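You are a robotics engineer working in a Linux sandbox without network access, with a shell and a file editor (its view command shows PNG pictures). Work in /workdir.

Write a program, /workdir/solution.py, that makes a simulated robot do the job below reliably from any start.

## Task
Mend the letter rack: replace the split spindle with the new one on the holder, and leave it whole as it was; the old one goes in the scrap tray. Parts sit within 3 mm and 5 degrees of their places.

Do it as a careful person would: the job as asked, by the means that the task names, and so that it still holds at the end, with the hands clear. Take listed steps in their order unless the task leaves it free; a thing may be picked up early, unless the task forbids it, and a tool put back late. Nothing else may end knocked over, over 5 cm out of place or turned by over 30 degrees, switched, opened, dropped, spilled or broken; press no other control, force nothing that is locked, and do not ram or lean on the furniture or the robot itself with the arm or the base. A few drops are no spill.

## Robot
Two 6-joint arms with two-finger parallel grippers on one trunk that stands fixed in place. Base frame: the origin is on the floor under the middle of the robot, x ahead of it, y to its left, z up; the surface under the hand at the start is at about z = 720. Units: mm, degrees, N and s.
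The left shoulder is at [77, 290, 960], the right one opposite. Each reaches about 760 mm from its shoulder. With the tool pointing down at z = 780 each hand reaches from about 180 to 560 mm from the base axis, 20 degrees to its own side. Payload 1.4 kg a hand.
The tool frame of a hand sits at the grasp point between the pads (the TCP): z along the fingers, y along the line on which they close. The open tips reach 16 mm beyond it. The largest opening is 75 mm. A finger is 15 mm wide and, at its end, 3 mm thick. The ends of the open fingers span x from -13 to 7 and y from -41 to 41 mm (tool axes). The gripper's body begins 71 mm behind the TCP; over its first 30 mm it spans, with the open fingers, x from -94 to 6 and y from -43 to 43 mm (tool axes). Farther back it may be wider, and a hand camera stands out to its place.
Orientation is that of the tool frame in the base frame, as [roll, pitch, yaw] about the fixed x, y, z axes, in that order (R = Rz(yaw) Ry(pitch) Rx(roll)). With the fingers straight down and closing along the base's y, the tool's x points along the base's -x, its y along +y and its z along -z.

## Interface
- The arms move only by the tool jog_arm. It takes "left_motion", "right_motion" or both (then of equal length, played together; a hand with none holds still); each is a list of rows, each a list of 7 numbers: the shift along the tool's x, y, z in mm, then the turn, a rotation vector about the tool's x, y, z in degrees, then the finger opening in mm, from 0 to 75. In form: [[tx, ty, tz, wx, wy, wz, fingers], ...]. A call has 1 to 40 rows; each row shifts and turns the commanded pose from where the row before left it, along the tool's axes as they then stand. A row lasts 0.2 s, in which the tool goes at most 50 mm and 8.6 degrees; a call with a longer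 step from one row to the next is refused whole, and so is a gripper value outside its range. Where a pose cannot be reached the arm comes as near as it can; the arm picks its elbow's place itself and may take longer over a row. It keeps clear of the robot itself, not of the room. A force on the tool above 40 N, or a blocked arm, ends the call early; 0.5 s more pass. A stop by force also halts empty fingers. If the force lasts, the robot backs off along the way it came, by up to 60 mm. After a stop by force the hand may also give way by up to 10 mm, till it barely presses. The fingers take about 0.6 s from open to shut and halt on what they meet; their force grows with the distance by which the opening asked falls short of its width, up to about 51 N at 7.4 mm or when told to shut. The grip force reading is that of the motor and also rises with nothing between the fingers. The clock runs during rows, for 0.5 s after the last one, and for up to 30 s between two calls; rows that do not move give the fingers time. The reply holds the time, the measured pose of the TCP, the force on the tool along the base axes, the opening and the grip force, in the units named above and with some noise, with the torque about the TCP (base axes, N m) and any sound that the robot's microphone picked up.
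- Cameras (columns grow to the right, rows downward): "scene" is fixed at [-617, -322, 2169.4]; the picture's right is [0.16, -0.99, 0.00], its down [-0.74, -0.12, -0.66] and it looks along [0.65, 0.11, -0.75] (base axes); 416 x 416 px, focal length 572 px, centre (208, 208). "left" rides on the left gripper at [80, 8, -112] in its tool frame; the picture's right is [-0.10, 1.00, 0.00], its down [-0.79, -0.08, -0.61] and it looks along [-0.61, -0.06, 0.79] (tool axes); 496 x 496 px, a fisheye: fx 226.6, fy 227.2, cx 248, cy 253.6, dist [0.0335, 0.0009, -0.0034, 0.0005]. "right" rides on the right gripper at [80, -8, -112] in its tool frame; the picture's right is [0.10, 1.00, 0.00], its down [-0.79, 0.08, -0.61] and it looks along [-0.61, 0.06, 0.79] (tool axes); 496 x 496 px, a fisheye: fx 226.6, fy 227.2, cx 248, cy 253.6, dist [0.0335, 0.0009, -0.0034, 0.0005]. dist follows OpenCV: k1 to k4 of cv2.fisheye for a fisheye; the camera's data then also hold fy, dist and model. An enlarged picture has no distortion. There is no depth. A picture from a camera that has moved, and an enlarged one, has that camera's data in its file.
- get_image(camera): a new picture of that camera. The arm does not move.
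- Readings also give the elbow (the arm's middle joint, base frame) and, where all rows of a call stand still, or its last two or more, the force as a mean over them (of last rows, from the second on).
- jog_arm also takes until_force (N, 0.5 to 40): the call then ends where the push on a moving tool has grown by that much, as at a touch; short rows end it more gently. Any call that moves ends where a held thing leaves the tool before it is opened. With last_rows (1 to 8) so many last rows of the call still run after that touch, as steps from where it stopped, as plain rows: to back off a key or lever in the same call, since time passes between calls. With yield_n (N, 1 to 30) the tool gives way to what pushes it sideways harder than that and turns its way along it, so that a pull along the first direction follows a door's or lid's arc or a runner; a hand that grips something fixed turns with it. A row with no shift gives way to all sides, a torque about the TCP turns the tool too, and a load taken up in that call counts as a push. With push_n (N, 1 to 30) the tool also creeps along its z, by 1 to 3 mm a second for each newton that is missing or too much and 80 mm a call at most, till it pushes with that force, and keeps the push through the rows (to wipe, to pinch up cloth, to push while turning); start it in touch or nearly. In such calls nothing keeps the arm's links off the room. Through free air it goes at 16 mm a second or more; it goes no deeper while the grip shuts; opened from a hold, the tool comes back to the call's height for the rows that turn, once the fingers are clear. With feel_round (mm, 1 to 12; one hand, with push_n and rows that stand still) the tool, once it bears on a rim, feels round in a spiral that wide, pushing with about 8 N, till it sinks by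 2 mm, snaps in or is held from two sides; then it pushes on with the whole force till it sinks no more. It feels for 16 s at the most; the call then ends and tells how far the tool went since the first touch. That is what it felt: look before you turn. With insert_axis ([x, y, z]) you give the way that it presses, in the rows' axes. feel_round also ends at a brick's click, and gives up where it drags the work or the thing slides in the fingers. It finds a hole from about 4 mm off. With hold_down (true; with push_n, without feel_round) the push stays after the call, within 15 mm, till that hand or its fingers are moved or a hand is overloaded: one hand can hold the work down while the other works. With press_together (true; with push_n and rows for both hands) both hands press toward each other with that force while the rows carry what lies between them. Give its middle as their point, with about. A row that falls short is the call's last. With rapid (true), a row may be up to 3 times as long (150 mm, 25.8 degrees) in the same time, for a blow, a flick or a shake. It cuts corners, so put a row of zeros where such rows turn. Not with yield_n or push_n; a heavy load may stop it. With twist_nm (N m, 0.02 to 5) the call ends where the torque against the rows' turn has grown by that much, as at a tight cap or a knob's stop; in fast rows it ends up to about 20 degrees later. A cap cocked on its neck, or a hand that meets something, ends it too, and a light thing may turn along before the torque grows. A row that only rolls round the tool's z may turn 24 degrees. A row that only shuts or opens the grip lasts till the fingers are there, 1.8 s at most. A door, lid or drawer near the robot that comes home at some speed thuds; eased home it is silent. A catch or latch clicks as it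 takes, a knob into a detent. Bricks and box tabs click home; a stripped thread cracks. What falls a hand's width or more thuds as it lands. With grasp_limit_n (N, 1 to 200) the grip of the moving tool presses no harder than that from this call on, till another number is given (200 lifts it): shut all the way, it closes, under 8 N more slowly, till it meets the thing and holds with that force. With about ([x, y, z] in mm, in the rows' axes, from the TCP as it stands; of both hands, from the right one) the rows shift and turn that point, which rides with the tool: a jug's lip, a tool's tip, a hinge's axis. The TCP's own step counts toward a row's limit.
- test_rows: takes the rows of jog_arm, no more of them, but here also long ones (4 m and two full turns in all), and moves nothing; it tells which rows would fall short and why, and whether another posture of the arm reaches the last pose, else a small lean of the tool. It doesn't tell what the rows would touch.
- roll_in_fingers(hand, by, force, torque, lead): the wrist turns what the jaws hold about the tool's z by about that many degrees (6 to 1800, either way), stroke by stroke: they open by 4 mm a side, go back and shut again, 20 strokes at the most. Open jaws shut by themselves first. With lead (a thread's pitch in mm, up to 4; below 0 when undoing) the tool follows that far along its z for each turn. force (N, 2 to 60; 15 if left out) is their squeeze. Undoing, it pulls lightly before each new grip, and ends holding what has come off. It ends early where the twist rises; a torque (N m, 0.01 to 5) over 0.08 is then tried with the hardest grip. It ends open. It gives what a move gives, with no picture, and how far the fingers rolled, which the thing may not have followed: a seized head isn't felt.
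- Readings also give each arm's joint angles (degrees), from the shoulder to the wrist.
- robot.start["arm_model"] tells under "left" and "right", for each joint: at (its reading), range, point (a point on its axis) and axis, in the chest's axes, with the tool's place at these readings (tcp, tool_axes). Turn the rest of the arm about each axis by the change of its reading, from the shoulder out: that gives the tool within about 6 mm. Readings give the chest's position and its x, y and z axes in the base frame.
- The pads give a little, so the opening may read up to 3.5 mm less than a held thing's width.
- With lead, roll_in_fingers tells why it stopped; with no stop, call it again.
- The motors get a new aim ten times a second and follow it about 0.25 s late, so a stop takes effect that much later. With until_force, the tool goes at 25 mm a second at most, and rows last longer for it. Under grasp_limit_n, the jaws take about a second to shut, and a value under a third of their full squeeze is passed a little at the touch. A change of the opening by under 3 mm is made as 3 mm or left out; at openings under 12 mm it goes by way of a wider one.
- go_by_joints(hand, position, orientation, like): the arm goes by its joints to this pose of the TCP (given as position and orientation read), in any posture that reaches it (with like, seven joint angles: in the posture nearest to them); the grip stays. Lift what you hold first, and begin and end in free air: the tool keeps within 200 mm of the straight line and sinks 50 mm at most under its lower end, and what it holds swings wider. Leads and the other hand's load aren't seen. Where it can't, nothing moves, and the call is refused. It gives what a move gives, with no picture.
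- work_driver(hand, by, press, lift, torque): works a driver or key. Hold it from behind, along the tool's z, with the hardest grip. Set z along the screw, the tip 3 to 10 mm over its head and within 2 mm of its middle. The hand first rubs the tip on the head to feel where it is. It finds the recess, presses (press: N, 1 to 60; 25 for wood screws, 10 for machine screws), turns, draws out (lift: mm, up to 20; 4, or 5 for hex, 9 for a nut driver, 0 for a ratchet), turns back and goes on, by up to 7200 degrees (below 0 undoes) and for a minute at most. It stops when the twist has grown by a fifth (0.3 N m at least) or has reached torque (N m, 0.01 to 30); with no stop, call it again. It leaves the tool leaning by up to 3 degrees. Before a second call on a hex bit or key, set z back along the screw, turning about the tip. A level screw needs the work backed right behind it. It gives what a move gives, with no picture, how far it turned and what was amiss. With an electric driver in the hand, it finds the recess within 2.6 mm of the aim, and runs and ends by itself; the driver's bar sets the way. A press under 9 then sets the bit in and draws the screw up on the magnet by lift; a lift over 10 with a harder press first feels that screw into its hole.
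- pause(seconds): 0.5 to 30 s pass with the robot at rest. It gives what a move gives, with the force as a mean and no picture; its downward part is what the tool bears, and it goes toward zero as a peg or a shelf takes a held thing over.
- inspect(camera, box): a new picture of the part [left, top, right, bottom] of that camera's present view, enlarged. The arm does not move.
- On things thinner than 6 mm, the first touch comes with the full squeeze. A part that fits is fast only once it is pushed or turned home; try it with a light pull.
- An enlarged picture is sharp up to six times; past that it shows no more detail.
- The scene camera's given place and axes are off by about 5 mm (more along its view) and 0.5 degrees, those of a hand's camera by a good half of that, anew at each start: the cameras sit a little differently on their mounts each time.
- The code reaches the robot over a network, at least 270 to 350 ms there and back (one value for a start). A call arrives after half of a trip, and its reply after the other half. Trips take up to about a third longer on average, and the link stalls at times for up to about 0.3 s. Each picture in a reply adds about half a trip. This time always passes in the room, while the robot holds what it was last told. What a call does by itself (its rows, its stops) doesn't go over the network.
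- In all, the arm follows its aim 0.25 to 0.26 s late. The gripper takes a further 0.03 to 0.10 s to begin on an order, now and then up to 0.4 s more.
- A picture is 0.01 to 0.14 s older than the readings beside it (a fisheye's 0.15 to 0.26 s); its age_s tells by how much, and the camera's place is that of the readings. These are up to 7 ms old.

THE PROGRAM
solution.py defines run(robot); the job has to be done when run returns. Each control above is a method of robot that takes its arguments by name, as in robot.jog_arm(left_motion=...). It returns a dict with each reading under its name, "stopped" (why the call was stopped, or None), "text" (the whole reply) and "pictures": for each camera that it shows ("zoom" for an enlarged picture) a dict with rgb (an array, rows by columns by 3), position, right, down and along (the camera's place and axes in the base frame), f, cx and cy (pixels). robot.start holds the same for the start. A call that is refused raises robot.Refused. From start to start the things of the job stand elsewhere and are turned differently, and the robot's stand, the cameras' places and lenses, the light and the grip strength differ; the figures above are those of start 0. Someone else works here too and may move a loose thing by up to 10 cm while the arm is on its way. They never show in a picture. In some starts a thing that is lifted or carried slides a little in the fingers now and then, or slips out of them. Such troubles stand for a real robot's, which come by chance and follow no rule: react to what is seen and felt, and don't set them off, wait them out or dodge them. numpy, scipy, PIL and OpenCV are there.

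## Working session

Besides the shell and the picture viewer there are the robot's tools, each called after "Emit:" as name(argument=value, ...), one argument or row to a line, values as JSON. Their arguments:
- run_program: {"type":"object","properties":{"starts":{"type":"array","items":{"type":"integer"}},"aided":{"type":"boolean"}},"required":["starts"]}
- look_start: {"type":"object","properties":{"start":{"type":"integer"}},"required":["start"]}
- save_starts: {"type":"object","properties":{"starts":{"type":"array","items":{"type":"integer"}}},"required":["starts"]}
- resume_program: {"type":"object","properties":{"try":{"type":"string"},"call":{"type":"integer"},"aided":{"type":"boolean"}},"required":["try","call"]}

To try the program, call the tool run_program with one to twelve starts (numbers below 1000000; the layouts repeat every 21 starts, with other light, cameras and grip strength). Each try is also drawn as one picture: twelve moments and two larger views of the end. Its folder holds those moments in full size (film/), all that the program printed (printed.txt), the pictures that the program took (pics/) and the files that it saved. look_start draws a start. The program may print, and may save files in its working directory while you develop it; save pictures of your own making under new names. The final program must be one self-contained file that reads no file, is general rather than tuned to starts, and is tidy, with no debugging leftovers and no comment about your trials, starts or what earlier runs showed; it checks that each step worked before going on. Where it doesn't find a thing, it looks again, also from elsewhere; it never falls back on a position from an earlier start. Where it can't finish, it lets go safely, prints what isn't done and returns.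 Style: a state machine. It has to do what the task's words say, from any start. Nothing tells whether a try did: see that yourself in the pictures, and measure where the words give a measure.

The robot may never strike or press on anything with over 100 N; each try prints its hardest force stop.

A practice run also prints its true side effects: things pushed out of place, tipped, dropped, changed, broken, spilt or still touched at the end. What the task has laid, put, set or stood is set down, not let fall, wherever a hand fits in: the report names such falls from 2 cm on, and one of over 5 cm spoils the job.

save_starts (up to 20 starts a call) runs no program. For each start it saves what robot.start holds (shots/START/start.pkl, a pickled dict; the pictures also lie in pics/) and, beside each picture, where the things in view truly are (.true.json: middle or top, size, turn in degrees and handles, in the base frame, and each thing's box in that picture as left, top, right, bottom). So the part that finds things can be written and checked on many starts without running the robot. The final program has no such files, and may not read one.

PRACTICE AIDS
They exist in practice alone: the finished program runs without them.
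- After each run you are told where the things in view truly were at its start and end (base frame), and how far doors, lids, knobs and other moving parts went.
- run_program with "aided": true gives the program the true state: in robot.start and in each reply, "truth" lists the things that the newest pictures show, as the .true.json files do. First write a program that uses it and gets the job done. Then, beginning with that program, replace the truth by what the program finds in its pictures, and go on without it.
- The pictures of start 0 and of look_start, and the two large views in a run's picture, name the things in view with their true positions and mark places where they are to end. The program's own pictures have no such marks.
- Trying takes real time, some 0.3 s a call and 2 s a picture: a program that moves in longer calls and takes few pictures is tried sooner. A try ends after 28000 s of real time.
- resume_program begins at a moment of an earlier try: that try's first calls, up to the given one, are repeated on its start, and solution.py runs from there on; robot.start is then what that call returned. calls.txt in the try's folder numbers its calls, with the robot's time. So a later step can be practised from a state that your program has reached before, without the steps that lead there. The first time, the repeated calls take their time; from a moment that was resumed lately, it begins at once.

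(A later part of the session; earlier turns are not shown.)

```bash
cd /workdir; cat src/70_plan.py src/80_motion.py
```

```text
# ----------------------------------------------------------------------------
# Planning: which hand goes where, how it is turned, and by which way
# ----------------------------------------------------------------------------

HOVER_Z = TABLE_Z + 135
AMPLE = 20.0


class Trouble(Exception):
    """A step cannot be done as planned."""


class Moved(Trouble):
    """A thing is no longer where the plan needs it."""


def clearance(spheres, obstacles):
    """For each set of spheres, its least distance from the table and the obstacles, up to AMPLE."""
    centres, radii = spheres
    gaps = np.minimum(centres[..., 2] - TABLE_Z, AMPLE + radii)
    for thing in obstacles:
        reach = thing.size / 2 + thing.margin + AMPLE
        near = norm(centres - thing.middle) < reach + radii
        if near.any():
            gaps[near] = np.minimum(gaps[near], thing.distance(centres[near]) - thing.margin)
    return (gaps - radii).min(-1)


def separation(spheres, others):
    """For each set of spheres, its least distance from one other set."""
    centres, radii = spheres
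    gaps = (cdist(centres.reshape(-1, 3), others[0]) - others[1]).min(1)
    return (gaps.reshape(centres.shape[:-1]) - radii).min(-1)


def raised(poses, heights):
    poses = poses.copy()
    poses[..., 2, 3] += heights
    return poses


def hover(poses, load=(0, 0, 20), least=35.0):
    """The poses lifted till the fingertips and a load, points of the tool frame, pass over everything."""
    lowest = apply(poses, np.r_[np.reshape(load, (-1, 3)), [(0, 0, 20)]])[..., 2].min(-1)
    return raised(poses, np.maximum(HOVER_Z - lowest, least))


def scarce(amount, least, enough):
    """A cost that is nothing for enough, 2 for the least that will do, and infinite below that."""
    return np.where(amount < least, np.inf, 2 * (np.maximum(enough - amount, 0) / (enough - least)) ** 2)


def fingertip(poses):
    """The point of the shut fingertips, in the tool frame, that touches a level face."""
    down = np.clip(-5 * poses[..., 2, :3], -1, 1)
    return down * [5.6, 2.8, 0] + [0.8, 0, 16]


def leverage(hold_x):
    """How many times harder than the pull a hand must press on the rail, hold_x towards that post."""
    return (POST_X + RACK_END) / (hold_x + RACK_END)


class Planner:
    def __init__(self, world):
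        self.world = world
        self.hands = world.hands
        self.rng = np.random.default_rng(0)
        self.doubt = 0.0

    def rank(self, hand, poses, costs, opening, without=None, load=(0, 0, 20), count=1):
        """Costs and indices of the best few poses that the hand can come down to from above."""
        costs = costs + self.doubt * self.rng.random(len(poses))
        costs = costs + scarce(hand.arm.solve(poses)[1], 5, 15)
        order = np.flatnonzero(np.isfinite(costs))
        costs[order] += scarce(hand.arm.solve(hover(poses[order], load))[1], 4, 8)
        order = np.argsort(costs)[:min(np.isfinite(costs).sum(), 3000)]
        obstacles, other, found = self.world.obstacles(without), self.world.other(hand), []
        beside = other.spheres(other.world if hand.held else other.home, other.gap)
        for begin in range(0, len(order), 50):
            batch = order[begin:begin + 50]
            if len(found) == count and costs[batch[0]] > found[-1][0]:
                break
            stages = np.array([poses[batch], raised(poses[batch], 15), hover(poses[batch], load)])
            spheres = hand.spheres(stages, opening)
            gaps = clearance(spheres, obstacles)
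            total = costs[batch] + scarce(gaps[0], 1, 4) / 4 + scarce(gaps[1:].min(0), 1, 6) / 2
            total += scarce(separation((spheres[0][::2], spheres[1]), beside).min(0), 8, 30)
            found = sorted(found + [item for item in zip(total, batch) if np.isfinite(item[0])])[:count]
        return found

    def place(self, hand, part, grasp, places):
        """The cost and the index of the best of a part's places, given as poses and costs; or None."""
        poses, costs = places
        found = self.rank(hand, poses @ grasp, costs, part.opening, part, apply(inverse(grasp), part.cloud))
        return found[0] if found else None

    def parking(self, part):
        """Poses and costs for a part on the bare table, away from its edges and from other things."""
        rest, period = part.rests[0]
        spots = grid(range(200, 700, 25), range(-500, 501, 25))
        poses = flat_poses(spots, range(0, max(period, 1), 30), TABLE_Z) @ rest
        points = apply(poses, part.spheres[:, :3])
        apart = np.min([thing.distance(points).min(-1) - thing.margin for thing in self.world.known([part])], 0)
        costs = scarce(self.world.table.room(points).min(-1), 25, 70) + scarce(apart, 30, 80)
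        costs += norm(poses[:, :2, 3] - part.point[:2]) / 300
        best = np.argsort(costs)[:min(np.isfinite(costs).sum(), 300)]
        return part.alike(poses[best], costs[best])

    def scrapping(self):
        """Poses and costs for the split spindle with one end on the tray's floor and the other just above."""
        spots = self.world.tray.world @ flat_poses(grid((-22, 0, 22), (-8, 8)), range(0, 360, 15), TRAY_FLOOR)
        slopes = np.array([0, 15, 25, 35])
        rests = [pose([0, 0, max(7.5, 42 * np.sin(np.radians(slope)) + 2.4)], rot([0, 90 - slope, 0]))
                 @ pose([0, 0, -42]) for slope in slopes]
        return self.world.split.alike(np.concatenate([spots @ rest for rest in rests]),
                                      np.repeat((slopes / 25) ** 2, len(spots)))

    def seating(self, part):
        """Poses and costs for a part in its seat; it goes in the way round that it was, if it can."""
        seat = self.world.rack.world @ self.world.seats[part]
        return seat @ part.symmetries, 3.0 * (part.symmetries[:, part.axis, part.axis] < 0)

    def picks(self, part, count=1):
        """(cost, hand, symmetry, grasp) for the ways to take a part, the best first."""
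        options = []
        for hand in self.hands:
            for cost, grasp in part.grasps:
                poses = part.world @ part.symmetries @ grasp
                options += [(total, hand, part.symmetries[index], grasp)
                            for total, index in self.rank(hand, poses, cost, part.opening, count=count)]
        return sorted(options, key=lambda option: option[0])

    def transfer(self, part, places):
        """The hand and its pose on the part for taking it so that it can be brought to a place; or None."""
        best, plan = np.inf, None
        for cost, hand, symmetry, grasp in self.picks(part):
            if cost + places[1].min(initial=np.inf) >= best:
                break
            placing = self.place(hand, part, symmetry @ grasp, places)
            if placing and cost + placing[0] < best:
                best, plan = cost + placing[0], (hand, symmetry @ grasp)
        return plan

    def _holds(self, hand, side):
        """Costs, places along the rail and poses for pressing the rack down with shut fingertips."""
        rack = self.world.rack.world
        turns = np.array([pose(rotation=hand_rotation(azimuth, tilt, roll)) for azimuth in range(0, 360, 15)
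                          for tilt in range(10, 75, 12) for roll in range(-90, 91, 45)])
        turns[:, :3, 3] = -(turns[:, :3, :3] @ fingertip(turns)[..., None])[..., 0]
        places = np.repeat(PITCH * np.array([1.5, 0.5, -0.5]), len(turns))
        poses = np.tile(turns, (3, 1, 1))
        poses[:, :3, 3] += apply(rack, np.outer(side * places, [1, 0, 0]) + RAIL_TOP * UP)
        angles = hand.arm.solve(poses)[0]
        lead = hand.arm.give(angles, [0, 0, 16], -14 * UP) * leverage(places)[:, None]
        costs = leverage(places) + (norm(lead) / 20) ** 2 + (angles[:, 5] / 120) ** 2
        costs += scarce(hand.arm.solve(hand.arm.forward(angles + lead))[1], 0, 8)
        found = self.rank(hand, raised(poses, 5), costs, 0, count=500)
        order = [index for _, index in found]
        return np.array([cost for cost, _ in found]), places[order], poses[order]

    def pull(self, finial):
        """The pulling hand with its pose on the finial, and the holding hand's place and pose on the rack."""
        side = np.sign(finial.local[0, 3])
        holds = {hand: self._holds(self.world.other(hand), side) for hand in self.hands}
        spheres = {hand: self.world.other(hand).spheres(holds[hand][2], 0) for hand in self.hands}
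        best, plan = np.inf, None
        for cost, hand, symmetry, grasp in self.picks(finial, count=4):
            costs, places, poses = holds[hand]
            worth = np.flatnonzero(cost + costs < best)
            if not len(worth):
                continue
            T = finial.world @ symmetry @ grasp
            centres, radii = spheres[hand]
            gaps = [separation((centres[worth], radii), hand.spheres(stage, finial.opening))
                    for stage in (T, raised(T, 20), hover(T))]
            total = cost + costs[worth] + scarce(np.min(gaps, axis=0), 3, 15)
            if total.min() < best:
                index = worth[total.argmin()]
                best = total.min()
                plan = hand, symmetry @ grasp, places[index], inverse(self.world.rack.world) @ poses[index]
        return plan

    def _sweep(self, hand, A, B):
        """Poses from A to B by evenly turning joints, without a dip."""
        poses = hand.arm.forward(np.linspace(*hand.arm.solve(np.array([A, B]))[0], 50))
        poses[:, 2, 3] = np.maximum(poses[:, 2, 3], np.linspace(A[2, 3], B[2, 3], 50))
        return poses

    def route(self, hand, goal):
        """Legs that lead a hand up, and over everything to a pose; or None."""
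        other = self.world.other(hand)
        beside, obstacles = other.spheres(other.world, other.gap, True), self.world.obstacles(hand.held)
        top = hover(hand.world, hand.load, 0.0)
        rise = line(hand.world, top, 50)
        apart = separation(hand.spheres(rise, hand.gap, True), beside)
        if apart.min() < min(apart[0] - 3, 8):
            return None
        for wanted, vias, lift in itertools.product((12, 4), ([], [hand.home]), (0, 40, 90)):
            stops = [top, raised(top, lift), *vias, raised(goal, lift), goal]
            legs = [self._sweep(hand, A, B) for A, B in zip(stops, stops[1:])]
            path = np.concatenate(legs)
            spheres = hand.spheres(path, hand.gap, True)
            gaps = np.minimum(clearance(spheres, obstacles), separation(spheres, beside))
            room = hand.arm.solve(path)[1]
            if gaps.min() >= min(wanted, gaps[0] - 2, gaps[-1] - 2) and room.min() >= min(2, room[0] - 1):
                return [rise] + legs
        return None


# ----------------------------------------------------------------------------
# Moving the soft arms
# ----------------------------------------------------------------------------


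def effort(A, B):
    """How many rows the steps from poses A to poses B take at full pace."""
    return np.maximum(norm(B[..., :3, 3] - A[..., :3, 3]) / 40, turn_between(A, B) / 7.5)


class Motion:
    def __init__(self, world, planner):
        self.world, self.planner = world, planner

    def play(self, hand, commands, still=0):
        """Leads a hand's command through some poses, and then rests for some rows."""
        steps = [hand.command]
        for command in commands:
            steps += list(line(steps[-1], command, 1 + int(effort(steps[-1], command))))
        steps = steps[1:] + steps[-1:] * still
        for begin in range(0, len(steps), 40):
            part = steps[begin:begin + 40]
            reply = self.world.take(self.world.robot.jog_arm(**{hand.name + "_motion": hand.rows(part)}))
            hand.command = part[-1]
            if hand.held and hand.opening == 0 and hand.gap < LEAST_GAP:
                hand.command = hand.read if reply["stopped"] else hand.command
                part = hand.let_go()
                part.known = False
                raise Trouble(f"the {part.name} slipped out")
            if reply["stopped"] or "out of reach" in reply["text"]:
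                hand.command = hand.read
                raise Trouble(reply["stopped"] or "a pose is out of reach")

    def fingers(self, hand, opening):
        if hand.opening != opening:
            hand.opening = opening
            self.play(hand, [], still=4)

    def glide(self, hand, path, pace=0.6):
        """Follows a path of closely spaced poses, setting off and arriving gently."""
        run = np.r_[0, np.cumsum(effort(path[:-1], path[1:]))]
        if run[-1] > 0.05:
            parts = np.linspace(0, 1, 3 + int(run[-1] / pace))[1:]
            picked = np.searchsorted(run, parts ** 2 * (3 - 2 * parts) * run[-1]).clip(0, len(path) - 1)
            self.play(hand, hand.commands(path[picked]))

    def straight(self, hand, goal):
        self.glide(hand, line(hand.world, goal, 50), pace=0.3)

    def travel(self, hand, goal):
        """Goes up and over to a pose. If the other hand bars the way, that one goes home first."""
        other = self.world.other(hand)
        legs = self.planner.route(hand, goal)
        if legs is None:
            self._follow(other, self.planner.route(other, other.home))
            legs = self.planner.route(hand, goal)
        self._follow(hand, legs)

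    def _follow(self, hand, legs):
        if legs is None:
            raise Trouble(f"there is no free way for the {hand.name} hand")
        for leg in legs:
            self.glide(hand, leg, pace=0.45 if hand.held else 0.6)
        hand.command = line(hand.command, hand.read, 3)[0]

    def go_home(self, hand):
        if effort(hand.world, hand.home) > 1:
            self.travel(hand, hand.home)

    def steer(self, hand, frame, goal, rise=None):
        """One step of a frame of the hand towards a pose; with rise, to above or below it."""
        shift = 0.7 * (goal[:3, 3] - frame.point)
        if rise is not None:
            shift[2] = rise
        turn = rotvec(goal @ inverse(frame.world))
        turn *= 0.6 * (norm(turn) > 0.5)
        self.play(hand, [pose(frame.point + shift) @ turned(turn) @ pose(-frame.point) @ hand.command])

    def settle(self, hand, frame, goal, level=True):
        """Brings a frame of the hand to a pose; with level false, only to above or below it."""
        for _ in range(8):
            off = goal[:3, 3] - frame.point
            if norm(off * [1, 1, 0.6 * level]) < 0.7 and turn_between(goal, frame.world) < 0.9:
                break
            self.steer(hand, frame, goal, None if level else 0.0)

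    def lower(self, hand, frame, goal):
        """Lowers a frame of the hand towards a pose till it meets something. Returns its height above it."""
        free_lag = hand.lag + 4
        while hand.lag < free_lag + 5 and frame.point[2] > goal[2, 3] - 8:
            before = frame.point[2]
            self.steer(hand, frame, goal, -2.5)
            if frame.point[2] < before - 1.5:
                free_lag = hand.lag
        return frame.point[2] - goal[2, 3]

    def lift(self, hand, start, height):
        """Draws the held part straight up to some height above a pose."""
        while hand.held.point[2] < start[2, 3] + height:
            if hand.lag < -25:
                raise Trouble(f"the {hand.held.name} is stuck")
            self.steer(hand, hand.held, start, 3.5)

    def push(self, hand, touch, point, force):
        """Pushes with a force at a point of the tool; touch is the hand's reading when it touched."""
        angles = hand.arm.solve(touch)[0]
        lead = hand.arm.give(angles + hand.errors, point, force)
        command = touch @ inverse(hand.arm.forward(angles)) @ hand.arm.forward(angles + lead)
        self.play(hand, line(hand.command, command, 1 + int(5 * effort(hand.command, command))), still=1)

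    def ease(self, hand):
        """Stops pushing."""
        self.push(hand, hand.read, PADS, 0 * UP)
```

```bash
cd /workdir; cat src/90_job.py; cat dev/rec.py dev/mk.sh dev/d.sh dev/pv.py dev/rl.py
```

```text
# ----------------------------------------------------------------------------
# The job, as a state machine
# ----------------------------------------------------------------------------

State = enum.Enum("State", "SURVEY PULL_FINIAL LIFT_RAIL PARK SCRAP FIT_SPINDLE FIT_RAIL FIT_FINIAL CHECK CLEAR")

MOST_STEPS = 70
MOST_FAILURES = 6
MOST_FORCE = 36.0
SEATED = 2.5


class Job:
    def __init__(self, robot):
        self.world = World(robot)
        self.planner = Planner(self.world)
        self.motion = Motion(self.world, self.planner)
        self.checked = False

    def run(self):
        failures = 0
        for _ in range(MOST_STEPS):
            state, part = self.due()
            if state is State.CLEAR or failures > MOST_FAILURES:
                break
            print(state.name, part.name if part else "")
            try:
                getattr(self, state.name.lower())(part)
                failures = 0 if state not in (State.SURVEY, State.PARK) else failures
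            except (Trouble, self.world.robot.Refused) as trouble:
                print("  trouble:", trouble)
                failures += not isinstance(trouble, Moved)
                self.back_off()
            self.planner.doubt = 0.5 * failures
        self.clear()

    def due(self):
        """The state that the things' places call for, and the part that it deals with."""
        world = self.world
        on = [finial for finial in world.finials if finial.parent is world.rack]
        off = sorted(set(world.finials) - set(on), key=lambda finial: (not finial.hand, finial.point[1]))
        if world.new.parent is not world.rack and on:
            state, part = State.PULL_FINIAL, on[0]
        elif world.new.parent is not world.rack and world.rail.parent is world.rack:
            state, part = State.LIFT_RAIL, world.rail
        elif world.split.parent is not world.tray:
            state, part = State.SCRAP, world.split
        elif world.new.parent is not world.rack:
            state, part = State.FIT_SPINDLE, world.new
        elif world.rail.parent is not world.rack:
            state, part = State.FIT_RAIL, world.rail
        elif off:
            state, part = State.FIT_FINIAL, off[0]
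        else:
            state, part = State.CLEAR if self.checked else State.CHECK, None
        for hand in world.hands:
            if hand.held and (hand.held is not part or not world.complete):
                return State.PARK, hand.held
        return (state, part) if world.complete else (State.SURVEY, None)

    # The states

    def survey(self, _):
        for count, lookout in enumerate(LOOKOUTS):
            for hand in self.world.hands:
                self.motion.travel(hand, hand.lookout(*lookout))
                self.motion.fingers(hand, 0)
            self.world.survey()
            if count and self.world.complete:
                return
        raise Trouble("not found: " + ", ".join(thing.name for thing in self.world.things if not thing.known))

    def pull_finial(self, finial):
        """One hand holds the rack down while the other pulls ever harder, till the finial comes off."""
        world, motion = self.world, self.motion
        plan = self.planner.pull(finial)
        if plan is None:
            raise Trouble("the hands cannot both reach the rack")
        hand, grasp, place, hold = plan
        helper = world.other(hand)
        motion.go_home(hand)
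        self.approach(helper, world.rack, hold, 0, 12)
        if abs(motion.lower(helper, helper, world.rack.world @ hold)) > 4:
            raise Trouble("the fingertips missed the rail")
        holding = helper.read
        self.approach(hand, finial, grasp, finial.opening, 22)
        self.grip(hand, finial, grasp)
        seat, pulling, heard = finial.world, hand.read, len(world.sounds)
        for force in np.arange(4, MOST_FORCE, 1.5):
            press = min(leverage(place) * force + 3, MOST_FORCE)
            motion.push(helper, holding, fingertip(helper.world), -press * UP)
            motion.push(hand, pulling, PADS, force * UP)
            if world.sounds[heard:] or finial.point[2] > seat[2, 3] + 8:
                break
        else:
            motion.ease(hand)
            motion.fingers(hand, finial.opening)
            hand.let_go().sit(world.rack, world.seats[finial])
            raise Trouble("the finial does not come off")
        motion.ease(hand)
        motion.lift(hand, seat, finial.depth + 8)
        motion.ease(helper)
        motion.straight(helper, raised(helper.world, 12))
        self.confirm(hand, [finial, world.rack], apply(finial.world, finial.cloud))

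    def lift_rail(self, rail):
        self.fetch(rail, self.planner.seating(rail))

    def park(self, part):
        self.deliver(part, None, self.planner.parking(part))
        self.release(part, None)

    def scrap(self, split):
        world = self.world
        places = self.planner.scrapping()
        hand = self.fetch(split, places)
        self.deliver(split, world.tray, places)
        self.motion.ease(hand)
        self.motion.fingers(hand, split.opening)
        hand.let_go().known = False
        self.motion.straight(hand, hover(hand.world))
        if not world.locate(hand, world.picture(hand), split, around(world.tray.point), (10, 10, 3, 0, 0, 8)):
            raise Trouble("the split spindle is not to be seen in the tray")
        split.known = True
        if (np.abs(apply(inverse(world.tray.world), split.middle)[:2]) < world.tray.box[1, :2]).all():
            split.ride_on(world.tray)

    def fit_spindle(self, spindle):
        self.insert(spindle)
        self.release(spindle, self.world.rack)

    def fit_rail(self, rail):
        self.insert(rail)
        self.release(rail, self.world.rack)

    def fit_finial(self, finial):
        """Sets a finial on its post, and presses ever harder till it clicks."""
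        heard = len(self.world.sounds)
        hand = self.insert(finial)
        touch = hand.read
        for force in np.arange(6, MOST_FORCE, 2):
            self.motion.push(hand, touch, PADS, -force * UP)
            if any("snap" in sound or "click" in sound for sound in self.world.sounds[heard:]):
                break
        else:
            raise Trouble("the finial does not click on")
        self.release(finial, self.world.rack)

    def check(self, _):
        self.checked = True

    def clear(self):
        for hand in self.world.hands:
            self.motion.go_home(hand)

    # Their steps

    def back_off(self):
        for hand in self.world.hands:
            self.motion.ease(hand)

    def confirm(self, hand, things, points=None):
        """Looks, and makes sure that the things are where they are taken to be."""
        fit = self.world.look(hand, points)
        for thing in things:
            if fit.share(*self.world.group(thing.root)) < DOUBTFUL:
                raise Trouble(f"the {thing.name} is not to be seen where it was")

    def approach(self, hand, thing, local, opening, height):
        """Brings an empty hand to some height above a pose on a thing, looking on the way."""
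        planned = thing.world @ local
        self.motion.travel(hand, hover(planned))
        self.motion.fingers(hand, opening)
        self.confirm(hand, [thing])
        if effort(planned, thing.world @ local) > 0.7:
            raise Moved(f"the {thing.root.name} has moved")
        self.motion.straight(hand, raised(thing.world @ local, height))
        self.confirm(hand, [thing], apply(thing.world @ local, [PADS]))
        if effort(planned, thing.world @ local) > 0.7:
            raise Moved(f"the {thing.root.name} has moved")
        self.motion.settle(hand, hand, thing.world @ local, level=False)

    def grip(self, hand, part, grasp):
        self.motion.straight(hand, raised(part.world @ grasp, 2))
        self.motion.settle(hand, hand, part.world @ grasp)
        self.motion.fingers(hand, 0)
        if not LEAST_GAP < hand.gap < part.opening - 6:
            self.motion.fingers(hand, part.opening)
            raise Trouble(f"the fingers missed the {part.name}")
        hand.hold(part)

    def fetch(self, part, places):
        """Takes a part, unless a hand holds it already, so that it can be brought to one of the places."""
        if part.hand:
            return part.hand
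        plan = self.planner.transfer(part, places)
        if plan is None:
            raise Trouble(f"no hand can bring the {part.name} to its place")
        hand, grasp = plan
        self.motion.go_home(self.world.other(hand))
        self.approach(hand, part, grasp, part.opening, 22)
        host, start = part.parent, part.world
        self.grip(hand, part, grasp)
        self.motion.lift(hand, start, part.depth + 6 if host else 6)
        self.confirm(hand, [part, host] if host else [part], apply(part.world, part.cloud))
        return hand

    def deliver(self, part, host, places):
        """Brings the held part to the best of some places in a host or on the table, till it touches."""
        hand, motion = part.hand, self.motion
        host = host or Frame()
        placing = self.planner.place(hand, part, inverse(part.world) @ hand.world, places)
        if placing is None:
            raise Trouble(f"the {part.name} cannot be brought to its place as it is held")
        planned = places[0][placing[1]]
        local = inverse(host.world) @ planned
        things = [part, host] if isinstance(host, Thing) else [part]
        motion.travel(hand, hover(hand.carrying(planned), hand.load))
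        self.confirm(hand, things)
        if effort(planned, host.world @ local) > 0.7:
            raise Moved(f"the {host.name} has moved")
        motion.straight(hand, hand.carrying(raised(host.world @ local, part.depth + 12)))
        self.confirm(hand, things, apply(part.world, part.cloud))
        motion.settle(hand, part, host.world @ local, level=False)
        return motion.lower(hand, part, host.world @ local)

    def insert(self, part):
        hand = self.fetch(part, self.planner.seating(part))
        height = self.deliver(part, self.world.rack, self.planner.seating(part))
        if abs(height) > SEATED:
            raise Trouble(f"the {part.name} stops {height:.0f} mm from its seat")
        return hand

    def release(self, part, host):
        """Lets go of a part that rests in its seat or on the table, and sees that it stays there."""
        hand = part.hand
        self.motion.ease(hand)
        hand.let_go()
        if host:
            part.sit(host, self.world.seats[part])
        else:
            rest = min((rest for rest, _ in part.rests), key=lambda rest: abs(lean(rest) - lean(part.world)))
            turn = turn_onto(part.world[:3, :3] @ rest[2, :3], UP)
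            part.sit(None, pose([*part.point[:2], TABLE_Z + rest[2, 3]], turn @ part.world[:3, :3]))
        self.motion.fingers(hand, part.opening)
        self.motion.straight(hand, raised(hand.world, 35))
        self.confirm(hand, [part], apply(part.world, part.cloud))


def run(robot):
    Job(robot).run()


# ---- dev: recorder and diagnostics
import pickle, time, traceback
np.set_printoptions(precision=1, suppress=True, linewidth=200)
import builtins, sys
_diag = open('diag.txt', 'w') if 'OFFLINE' not in globals() else sys.stdout
def print(*a):
    builtins.print(*a, file=_diag, flush=True)
class Recorder:
    def __init__(s, robot):
        s._r = robot; s.start = robot.start; s.Refused = robot.Refused; s.log = []
    def __getattr__(s, name):
        def call(**kw):
            r = getattr(s._r, name)(**kw)
            s.log.append((name, kw, {**r, 'pictures': {c: {k: v for k, v in p.items() if k != 'rgb'} for c, p in r.get('pictures', {}).items()}}))
            extra = [l for l in r['text'].split('\n') if not l.startswith(('left_', 'right_', 'clock', 'chest', 'left joints', 'right joints', 'stops so far'))]
            if extra and name == 'jog_arm': print('    #%d' % len(s.log), extra)
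            return r
        return call
def _wrap(cls, name, after):
    old = getattr(cls, name)
    def new(self, *a, **k):
        ctx = after(self, *a, **k); next(ctx)
        r = old(self, *a, **k)
        try: ctx.send(r)
        except StopIteration: pass
        return r
    setattr(cls, name, new)
def _n(w): return '#%d' % len(w.robot.log)
def _desc(h, T):
    q, room, _ = h.arm.solve(T); z = T[:3, 2]
    return '%s t%.0f az%.0f q6 %.0f room%.0f' % (h.name[0], np.degrees(np.arccos(-z[2])), heading(z), q[5], room)
def _look(w, hand, points=None, reach=8):
    p = hand.point; g = hand.grip.local; P = {t: t.point for t in w.things}
    f = yield
    out = ' '.join('%s%.1f' % (t.name[:3], f.share(t)) + ('(%.0f)' % norm(t.point - P[t]) if t.parent is None and norm(t.point - P[t]) > 2.5 else '') for t in w.things if f.support(t)[1] > 10)
    if hand.held: out += ' grip %s %s' % (hand.grip.local[:3, 3] - PADS, rotvec(hand.grip.local))
    print('    %s look %s%s d%s e%s' % (_n(w), hand.name[0], '' if points is None else 'z', hand.point - p, hand.errors), out)
_wrap(World, 'look', _look)
def _locate(w, hand, view, thing, *a):
    f = yield
    print('    %s locate %s %s' % (_n(w), hand.name[0], thing.name), f and ('%.2f' % f.share(*w.group(thing)), int(f.support(*w.group(thing))[0]), thing.point, round(heading(thing.world[:3, 0])), round(lean(thing.world))))
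_wrap(World, 'locate', _locate)
def _survey(w):
    yield
    print('    %s survey' % _n(w), [(t.name[:4], *t.point[:2].round().tolist(), round(heading(t.world[:3, 0]))) for t in w.things[:4] if t.known], [h.errors for h in w.hands])
_wrap(World, 'survey', _survey)
def _travel(m, hand, goal):
    yield
    print('    %s travel' % _n(m.world), _desc(hand, goal), goal[:3, 3].round(), 'off', hand.point - goal[:3, 3])
_wrap(Motion, 'travel', _travel)
def _settle(m, hand, frame, goal, level=True):
    n = len(m.world.robot.log)
    yield
    print('    %s settle %d' % (_n(m.world), len(m.world.robot.log) - n), frame.point - goal[:3, 3], rotvec(frame.world @ inverse(goal)))
_wrap(Motion, 'settle', _settle)
_trace = []
def _steer(m, hand, frame, goal, rise=None):
    yield
    _trace.append('%.0f:%.1f/%.1f/%.0f' % (frame.point[2] - goal[2, 3], norm((frame.point - goal[:3, 3])[:2]), turn_between(goal, frame.world), hand.lag))
_wrap(Motion, 'steer', _steer)
def _guided(tag):
    def f(m, hand, *a):
        del _trace[:]
        r = yield
        print('    %s %s' % (_n(m.world), tag), r and '%.1f' % r, 'gap', hand.gap, ' '.join(_trace))
    return f
_wrap(Motion, 'lower', _guided('lower')); _wrap(Motion, 'lift', _guided('lift'))
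def _push(m, hand, touch, point, force):
    yield
    if force[2]: print('    %s push %s %.0f moved' % (_n(m.world), hand.name[0], force[2]), hand.read[:3, 3] - touch[:3, 3], 'F', np.array(m.world.robot.log[-1][2][hand.name + '_wrist_force']), hand.gap)
_wrap(Motion, 'push', _push)
def _run(robot): Job(robot).run()
def run(robot):
    rec = Recorder(robot); t0 = time.process_time()
    try: _run(rec)
    except Exception: print(traceback.format_exc()); builtins.print('CRASH')
    finally:
        print('calls', len(rec.log), 'cpu %.0f' % (time.process_time() - t0), 'clock', max([r.get('clock', 0) for _, _, r in rec.log] + [0]))
        if not getattr(robot, 'offline', False): pickle.dump((robot.start, rec.log), open('log.pkl', 'wb'))
#!/bin/bash
# mk.sh            -> final file;  mk.sh rec [extra] -> with recorder
cd /workdir; cat src/*.py > solution.py
for f in "$@"; do cat dev/$f.py >> solution.py; done
python3 -m py_compile solution.py && wc -l solution.py
#!/bin/bash
# d.sh START [RUN] : diagnostics of the newest try at a start
cd /workdir; d=$(ls -d runs/${2:-*}_start$1 | tail -1); echo $d; sed 's/  */ /g; s/\[ /[/g; s/ \]/]/g; s/array(\([^)]*\))/\1/g; s/-0\. /0 /g' $d/diag.txt
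"pv.py START RUN n n n ... : montage of a run's pictures -> view/a.png"
import sys,glob,cv2,os
from mont import mont
if os.path.exists('/workdir/view/a.png'):os.remove('/workdir/view/a.png')
d=sorted(glob.glob(f'/workdir/runs/{sys.argv[2]}_start{sys.argv[1]}'))[-1];ims=[]
for k in sys.argv[3:]:
    for f in sorted(glob.glob(f'{d}/pics/{int(k):03d}_*.png')):
        im=cv2.resize(cv2.imread(f),(400,400),interpolation=cv2.INTER_AREA);cv2.putText(im,os.path.basename(f)[:-4],(5,20),0,.6,(0,255,255),2);ims.append(im)
cv2.imwrite('/workdir/view/a.png',mont(ims,min(3,len(ims))));print(len(ims))
from lib import *
def rundir(start,run='*'): return sorted(glob.glob(f'/workdir/runs/{run}_start{start}'))[-1]
def runlog(start,run='*'):
    d=rundir(start,run);s,L=pickle.load(open(d+'/log.pkl','rb'))
    off=0
    for k,(n,kw,r) in enumerate(L):
        for c,p in r['pictures'].items():p['rgb']=cv2.imread(f'{d}/pics/{k+1:03d}_{c}.png')[:,:,::-1].copy()
    return s,L
```

```bash
cd /workdir; bash dev/d.sh 13 015 | cut -c1-260 | head -120; ls runs/015_start13/pics | grep png | tr '\n' ' ' | cut -c1-1500; head -5 runs/015_start13/calls.txt; sed -n 240,250p runs/015_start13/calls.txt | cut -c1-200
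```

```text
runs/015_start13
SURVEY 
 #1 travel l t30 az0 q6 33 room20 [320. 140. 1060.] off [0.5 0.2 -1.8]
 #3 travel r t30 az0 q6 33 room20 [320. -140. 1060.] off [-0.3 0.4 -1.]
 #7 locate l rack ('0.87', 482, [412.3, -5.6, 717.1], -88, 2)
 #8 locate r rack ('0.89', 527, [450.2, 5.2, 727.8], -87, 2)
 #9 locate l holder ('0.76', 151, [620. , -155.4, 720.], 156, 0)
 #10 locate l tray ('0.68', 152, [327.3, 208.9, 720.], 133, 0)
 #11 locate l leaflet ('0.76', 191, [594.6, 286.2, 720.], -31, 0)
 #11 survey [('rack', 430.0, 6.0, -87), ('hold', 620.0, -155.0, 156), ('tray', 327.0, 209.0, 133), ('leaf', 595.0, 286.0, -31)] [[-0.1, -0.1, -0.1, -0.7, 1.9, -0.3], [-0.2, 0.1, 0.1, 1.5, -1.5, 0.2]]
 #12 travel l t30 az0 q6 -5 room22 [300. 320. 1060.] off [0.3 0.7 -0.2]
 #13 travel r t30 az0 q6 -5 room22 [300. -320. 1060.] off [-0.3 0. -0.4]
 #16 locate l rack ('0.83', 470, [428.3, 12.9, 716.4], -87, 1)
 #17 locate r rack ('0.85', 499, [431. , 3.4, 714.9], -87, 1)
 #17 survey [('rack', 430.0, 7.0, -87), ('hold', 620.0, -155.0, 156), ('tray', 327.0, 209.0, 133), ('leaf', 595.0, 286.0, -31)] [[-0.3, 0.2, -0.2, -0.5, 1.3, 0.4], [0.1, -0.4, 0 , 1.6, -1.8, -0.1]]
PULL_FINIAL finial
 #18 travel r t22 az90 q6 34 room16 [430. 22. 874.] off [-0.4 -0.6 2.2]
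 #19 look r d[10.9 -10.2 -4.7] e[-1.6 0.3 -0.2 1. -1.8 -0.7] rac1.0 hol0.9 tra0.8 new0.9 rai0.9 fin0.8 fin0.8 spl0.8 spi0.8 spi0.7
 #22 look rz d[0 0.4 -1.] e[-1.6 0.4 -0.2 0.8 -2. -0.8] rac0.9 hol0.9 tra0.8 new0.9 rai0.9 fin0.8 fin0.6 spl0.6 spi0.9 spi0.7
 #27 settle 5 [0.1 0.3 11.9] [-0.1 -0.1 0.2]
 #36 lower -0.6 gap 0.0 11:1.6/0.3/2 9:0.9/0.3/3 6:0.8/0.2/3 5:0.6/0.3/4 3:1.2/0.3/4 -0:0.6/0.3/4 -1:0.6/0.3/6 -1:0.4/0.3/9 -1:0.7/0.5/11
 #37 travel l t12 az-117 q6 83 room25 [425. 80. 875.] off [1.1 3. 2.9]
 #40 locate l tray None
 #40 look l d[-0.6 1.1 0.9] e[-0.3 -0.1 -0.1 -0.3 1.7 0.4] rac0.7 tra0.5 rai0.7 fin0.8
 #44 locate l tray None
 #44 look lz d[0.3 0.4 -0.2] e[-0.2 0.1 -0.5 0.2 2.1 1.] rac0.7 tra0.5 rai0.3 fin0.7 fin0.1 spi0.2 spi0.2
 #48 settle 4 [-0.5 -0.2 22.6] [0.1 0. 0.4]
 #51 settle 2 [0.4 -0.4 -0.3] [0. -0.4 -0.]
 #53 push r -9 moved [0.5 -0.9 -1.8] F [0.6 -0.4 7.2] 0.0
 #54 push l 4 moved [-0.9 -0.8 1.] F [-1.4 -0.2 -4.8] 19.8
 #55 push r -11 moved [0.1 -0.8 -2.2] F [-0.3 0.3 9.9] 0.0
 #56 push l 6 moved [-0.9 -1.2 1.1] F [0.3 0.2 -5.9] 19.8
 #57 push r -14 moved [-0.3 -0.8 -2.8] F [0.3 0.2 12.4] 0.0
 #58 ['heard: pop']
 #58 push l 7 moved [2.7 -7. 15.5] F [0.2 -0.8 -0.2] 19.8
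 #62 lift None gap 19.8 16:2.3/0.9/-2 19:1.1/0.6/-3 24:0.9/0.2/-2
 #67 locate l tray ('0.57', 194, [323.3, 205.6, 720.], 134, 0)
 #67 look lz d[-0.8 -1.8 -0.5] e[0.3 0.2 -0.7 0.2 2.7 1.] rac0.8 tra0.7(6) rai0.7 fin0.9 fin0.6 spi0.7 spi0.7 grip [-1.8 0.7 -1.1] [-0.5 -1.4 -0.2]
PARK finial
 #69 travel l t13 az-118 q6 96 room22 [273. 48. 878.] off [0.6 0.8 -0.8]
 #70 locate l holder None
 #70 look l d[0.1 4. -0.6] e[-0.1 -0.1 -0.4 0.6 3.2 1.] rac0.9 hol0.3 tra0.6 new0.0 rai0.6 fin0.8 fin0.5 spl0.7 spi0.7 spi0.6 grip [-1.8 0.5 -1.1] [-0.4 -1.6 -0.1]
 #73 locate l tray None
 #73 look lz d[0.1 0.5 0.6] e[-0.1 -0.3 -0.3 0.7 3.3 1.] rac0.8 tra0.5 rai0.8 fin0.9 spl0.8 spi0.8 spi0.8 grip [-2. 0.7 -1.2] [-0.5 -1.1 -0.2]
 #73 settle 0 [0.7 0 27.1] [-0.1 -0.2 0.1]
 #86 lower 0.2 gap 19.8 24:0.6/0.2/2 22:0.7/0.3/2 19:0.6/0.3/2 16:0.2/0.3/1 14:0.4/0.3/2 12:0.2/0.3/2 8:1.0/0.2/1 6:1.3/0.4/1 3:1.1/0.2/1 1:0.9/0.2/1 0:0.3/0.2/3 0:0.5/0.2/6 0:0.5/0.4/8
 #91 look lz d[-0.4 -0.3 -0.5] e[0 -0.1 -0.4 0.7 3.3 1.1] rac0.8 tra0.5 rai0.7 fin0.8 spl0.8 spi0.8 spi0.8
PULL_FINIAL finial
 #93 travel r t30 az0 q6 -5 room22 [300. -320. 1060.] off [0.8 0.9 1.]
 #95 travel l t22 az-90 q6 33 room18 [431. -9. 874.] off [-1.4 -0.8 2.8]
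 #98 locate l holder ('0.94', 92, [631.6, -146.6, 720.], 67, 0)
 #98 look l d[-3.7 -5.1 -0.5] e[0.6 0. -0.4 0.6 2.9 1.3] rac0.9 hol0.3(15) tra0.7 rai0.9 fin0.5 spl0.6 spi0.6 spi0.7
 #102 locate l holder ('0.95', 147, [625.4, -153.1, 720.], 67, 0)
 #102 look lz d[-0.2 -0.9 -0.2] e[0.9 0.1 -0.6 0.8 3.5 1.5] rac0.9 hol0.7(9) tra0.6 rai0.9 fin0.4 fin0.4 spl0.9 spi0.8 spi0.8
 #104 settle 2 [0.5 -0.1 14.4] [0.3 -0.1 0.1]
 #112 lower 1.8 gap 0.0 12:0.7/0.4/3 10:0.9/0.4/3 7:0.7/0.5/3 5:0.5/0.4/3 2:0.7/0.4/3 3:1.1/0.4/6 2:1.1/0.4/8 2:1.0/0.2/10
 #113 travel r t12 az109 q6 93 room25 [434. -66. 875.] off [-0.3 -1. 0.9]
 #115 look r d[-1.7 1.7 2.9] e[-1.2 0 -0.2 1. -1.8 -1.3] rac0.9 hol0.9 tra0.8 rai0.8 fin0.5 fin0.8
 #118 look rz d[-0.2 -0.5 -1.1] e[-1.3 0.2 -0.3 1.1 -2.1 -1.3] rac1.0 hol0.7 tra0.8 rai0.6 fin0.5 fin0.8
 #119 settle 1 [-0.5 -0.3 21.3] [0.1 -0.1 0.]
 #125 settle 5 [-0.1 0.2 -0.7] [0.1 -0.2 -0.]
 #127 push l -9 moved [0.1 1.2 -2.2] F [-2.2 0.8 7.9] 0.0
 #128 push r 4 moved [-0.1 0.8 0.9] F [0. 0.4 -3.8] 19.4
 #129 push l -11 moved [-0.8 0.5 -2.3] F [0. 0.7 10.9] 0.0
 #130 push r 6 moved [-0.3 2.2 1.4] F [4. 1.4 -4.8] 19.4
 #131 push l -14 moved [-0.2 1.2 -3.] F [-0.4 0.3 12.8] 0.0
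 #132 push r 7 moved [0.2 1.5 1.4] F [-0.8 -1.3 -6.] 19.4
 #133 push l -16 moved [-0.9 0.6 -3.1] F [2. -0.4 14.2] 0.0
 #134 ['heard: pop']
 #134 push r 8 moved [0.8 6.9 12.5] F [0.2 -1.4 -1.8] 19.4
 #139 lift None gap 19.4 15:3.9/1.4/-1 15:2.2/0.8/-4 17:1.5/0.4/-6 21:0.7/0.4/-6
 #143 look rz d[-0.1 1.1 0.4] e[-1.1 0.2 -0.3 1.1 -1.9 -1.4] rac0.9 hol0.8 tra0.9 rai0.6 fin0.5 fin0.9 spi0.8 grip [-1. -0.5 -0.4] [0.4 -0.7 0.1]
PARK finial
 #145 travel r t13 az89 q6 97 room21 [425. -173. 879.] off [-0.7 1.2 -2.1]
 #146 look r d[-1.1 1.4 1.7] e[-1. 0 -0.3 1.3 -2.2 -1.4] rac0.8 hol0.9 new0.8 fin0.6 fin0.8 grip [-0.9 -0.7 -0.3] [0.5 -0.7 0.2]
 #149 look rz d[0.4 -0.4 -0.4] e[-1.1 0.1 -0.4 1.3 -2.4 -1.4] rac0.9 hol0.9 new0.8 fin0.9 spi0.6 grip [-1.1 -0.6 -0.3] [0.4 -0.5 0.1]
 #150 settle 1 [0.3 -0.5 24.1] [0.5 -0.2 -0.1]
 #163 lower -0.6 gap 19.4 21:1.3/0.1/-0 18:1.6/0.3/-0 16:0.5/0.2/0 14:0.7/0.1/0 11:0.2/0.2/0 8:0.5/0.2/-1 7:1.9/0.1/1 5:1.4/0.2/2 3:1.4/0.2/2 -0:0.3/0.2/2 -0:0.2/0.2/4 -1:0.5/0.3/6 -1:0.5/0.2/9
 #168 look rz d[0.1 -0.3 -0.6] e[-1.2 0.2 -0.4 1.3 -2.4 -1.3] rac0.9 hol0.8 new0.8 fin0.8 spi0.6
LIFT_RAIL rail
 #170 travel r t30 az0 q6 -5 room22 [300. -320. 1060.] off [0.6 1.1 -0.2]
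 #172 travel l t10 az-86 q6 -46 room15 [429. 8. 875.] off [1. 0.7 -0.1]
 #174 look l d[0.8 1.7 0.1] e[0.7 0.1 -0.7 1. 3.5 1.5] rac0.9 hol0.8 tra0.8 new0.6 rai0.9 fin0.5
 #178 locate l finial ('0.72', 42, [275. , 50.5, 720.], 0, 0)
 #178 look lz d[0.1 0.5 0.] e[0.6 0.2 -0.8 1.1 3.6 1.5] rac0.9 hol0.8 tra0.7 new0.6 rai1.0 fin0.6 spl0.9 spi0.9 spi0.8
 #182 settle 4 [-0.3 -0.1 23.9] [-0.2 0 0.]
 #189 settle 6 [-0.2 0. -0.] [-0.2 -0.1 0.1]
 #201 lift None gap 19.4 1:0.8/0.0/-1 2:0.5/0.2/-3 4:1.0/0.4/-4 8:0.8/0.6/-5 11:1.0/0.6/-5 16:1.0/0.1/-3 18:1.4/0.3/-5 21:0.7/0.2/-5 24:0.7/0.3/-6 28:0.6/0.4/-5 32:0.5/0.3/-5
 #203 look lz d[0.1 -0.4 -1.1] e[0.5 0.3 -0.8 1. 3.2 1.4] rac0.9 hol0.9 tra0.6 new0.7 rai0.9 fin0.7 grip [0.5 0.5 -0.3] [0 -0.4 -0.]
PARK rail
 #205 travel l t10 az-89 q6 -40 room23 [350. -24. 875.] off [-1.2 0.6 -3.3]
 #206 look l d[-0.5 1.5 -1.] e[0.5 0.3 -0.5 1. 3.3 1.4] rac0.9 hol0.8 tra0.7 new0.8 rai0.9 fin0.4 fin0.6 spl0.7 spi0.7 spi0.6 grip [0.4 0.6 -0.9] [0.1 -0.1 0.1]
 #209 locate l tray None
 #209 look lz d[0.1 0.7 -0.2] e[0.5 0.3 -0.4 0.9 3.4 1.3] rac0.8 tra0.2 new0.6 rai0.9 fin0.8 fin0.6 spl0.5 spi0.8 spi0.7 grip [0.4 0.6 -1.] [0. -0.1 0.1]
 #215 settle 6 [-0.3 -0.2 36.6] [0 -0.3 -0.]
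 #234 lower -0.5 gap 19.4 35:0.3/0.3/2 34:1.0/0.4/3 32:1.6/0.5/4 30:0.7/0.5/4 26:1.5/0.1/3 24:1.8/0.4/3 20:0.5/0.5/2 19:0.1/0.4/3 16:0.5/0.4/3 15:2.0/0.1/4 12:1.2/0.2/3 9:0.4/0.2/3 8:0.4/0.3/4 4:0.3/0.2/4 3:1.5/0.2/4 -0:0.9/0.1/4 -0:0.6/0.1/7 -0:0.7/0.1/9 -0:0
 #239 locate l tray None
 #239 look lz d[0.2 -0.4 0.2] e[0.5 0.2 -0.3 0.8 3.5 1.3] rac0.8 tra0.3 new0.6 rai0.9 fin0.8 spl0.4 spi0.0 spi0.0
SCRAP split spindle
 #241 travel l t50 az-86 q6 -47 room38 [428. 14. 868.] off [0 -0.9 -0.5]
 #243 look l d[-2.7 -0.8 1.] e[0.6 0. -0.3 1.2 3. 1.4] rac0.8 hol0.7 new0.7 rai0.9 fin0.7 spl0.3 spi0.5 spi0.3
 #246 look lz d[0.1 0.4 1.] e[0.5 -0.1 -0.5 1.6 3. 1.5] rac0.8 rai0.8 fin0.7 spl0.3 spi0.7 spi0.2
 #247 settle 1 [0.1 -0.3 26.2] [0. -0.2 -0.3]
 #250 settle 2 [0.4 0.6 0.2] [-0.1 0. 0.1]
 #258 lift None gap 12.5 0:0.6/0.1/-0 3:1.1/0.1/-1 6:1.6/0.3/-2 9:1.6/0.4/-2 12:0.5/0.6/-3 17:0.1/0.4/-1 19:0.3/0.4/-2
 #260 look lz d[0.5 0.5 -0.6] e[0.5 0.1 -0.6 1.8 3.1 1.6] rac0.7 rai0.9 fin0.7 spl0.4 spi0.4 spi0.4 grip [-0.5 0.3 -0.] [0.2 0.6 -0.2]
 #262 travel l t24 az44 q6 -91 room27 [328. 181. 883.] off [-0.2 -0.5 -0.4]
 #263 look l d[3. -2.3 1.8] e[0.4 -0.1 -0.9 1.1 3.1 1.8] rac0.8 hol0.7 tra0.5 rai0.9 fin0.7 spl0.6 spi0.7 spi0.7 grip [-0.5 0.4 0.1] [0. 0.3 -0.1]
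 #266 look lz d[-0.5 0.1 -1.6] e[0.4 0.1 -0.5 0.3 3.1 1.8] rac0.8 tra0.8 rai0.9 fin0.4 spl0.5 spi0.8 spi0.6 grip [-0.7 0.4 0.1] [-0.1 -0.1 0.1]
 #268 settle 2 [0.4 -0.5 22.6] [-0.6 -0.3 -0.1]
 #283 lower -3.6 gap 12.9 21:0.8/0.3/2 19:0.6/0.2/2 16:1.0/0.2/2 13:0.5/0.2/1 11:0.4/0.2/2 8:0.6/0.2/2 6:0.8/0.2/2 4:1.5/0.3/2 2:1.5/0.3/3 -1:0.3/0.4/3 -2:1.1/0.3/4 -2:2.3/0.8/6 -2:2.3/1.3/7 -3:3.4/1.1/8 -4:2.1/0.9/9
 #288 locate l split spindle None
 trouble: the split spindle is not to be seen in the tray
SURVEY 
 #291 travel l t30 az0 q6 33 room20 [320. 140. 1060.] off [-0.8 0.9 -2.1]
 #293 travel r t30 az0 q6 33 room20 [320. -140. 1060.] off [-1.7 -1.2 -2.6]
 #297 locate l rack ('0.87', 447, [433.4, 12.7, 720.3], -85, 0)
 #298 locate r rack ('0.87', 448, [431. , 8.4, 723.2], -87, 0)
 #299 locate l split spindle None
 #300 locate r split spindle None
000_left.png 000_right.png 000_scene.png 006_left.png 007_right.png 008_zoom.png 009_zoom.png 011_zoom.png 012_zoom.png 013_zoom.png 017_left.png 018_right.png 019_zoom.png 021_zoom.png 024_right.png 026_right.png 027_zoom.png 048_left.png 049_zoom.png 052_left.png 053_zoom.png 054_zoom.png 080_left.png 081_zoom.png 082_zoom.png 086_left.png 089_left.png 090_zoom.png 110_left.png 111_zoom.png 119_left.png 120_zoom.png 122_left.png 123_zoom.png 124_zoom.png 139_right.png 142_right.png 143_zoom.png 170_right.png 171_zoom.png 174_right.png 177_right.png 178_zoom.png 197_right.png 198_zoom.png 206_left.png 208_left.png 209_zoom.png 210_zoom.png 236_left.png 237_zoom.png 240_left.png 242_left.png 243_zoom.png 274_left.png 275_zoom.png 280_left.png 282_left.png 283_zoom.png 297_left.png 298_zoom.png 301_left.png 304_left.png 305_zoom.png 327_left.png 328_zoom.png 336_left.png 337_right.png 338_zoom.png 339_zoom.png 340_zoom.png 341_zoom.png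 344_left.png 345_right.png 346_zoom.png 347_zoom.png 348_zoom.png 349_zoom.png 353_left.png 354_right.png 355_zoom.png 356_zoom.png 357_zoom.png 358_zoom.png 361_left.png 362_right.png 363_zoom.png 364_zoom.png 365_zoom.png 366_zoom.png 370_left.png 371_right.png 372_zoom.png 373_zoom.png 374_zoom.png 375_zoom.png 380_left.png 381_right.png 382_zoom.png 383_zoom.png 384_zoom.png 385_zoom.png 388_left.png 389_right.png 390_zoom.png 391_zoom.png 393_zoom.png 394_zoom.png 397_left.png 398_right.png 399_zoom.png 400_zoom.png 401_zoom.png 402_zoom.pn
1 2.5 s jog_arm
2 4.6 s jog_arm
3 7.0 s jog_arm
4 9.1 s jog_arm
5 9.4 s get_image
240 355.3 s jog_arm
241 358.4 s jog_arm
242 360.3 s jog_arm
243 360.6 s get_image
244 363.4 s jog_arm
245 363.8 s get_image
246 364.3 s inspect
247 367.0 s jog_arm
248 368.6 s jog_arm
249 369.9 s jog_arm
250 371.0 s jog_arm
```

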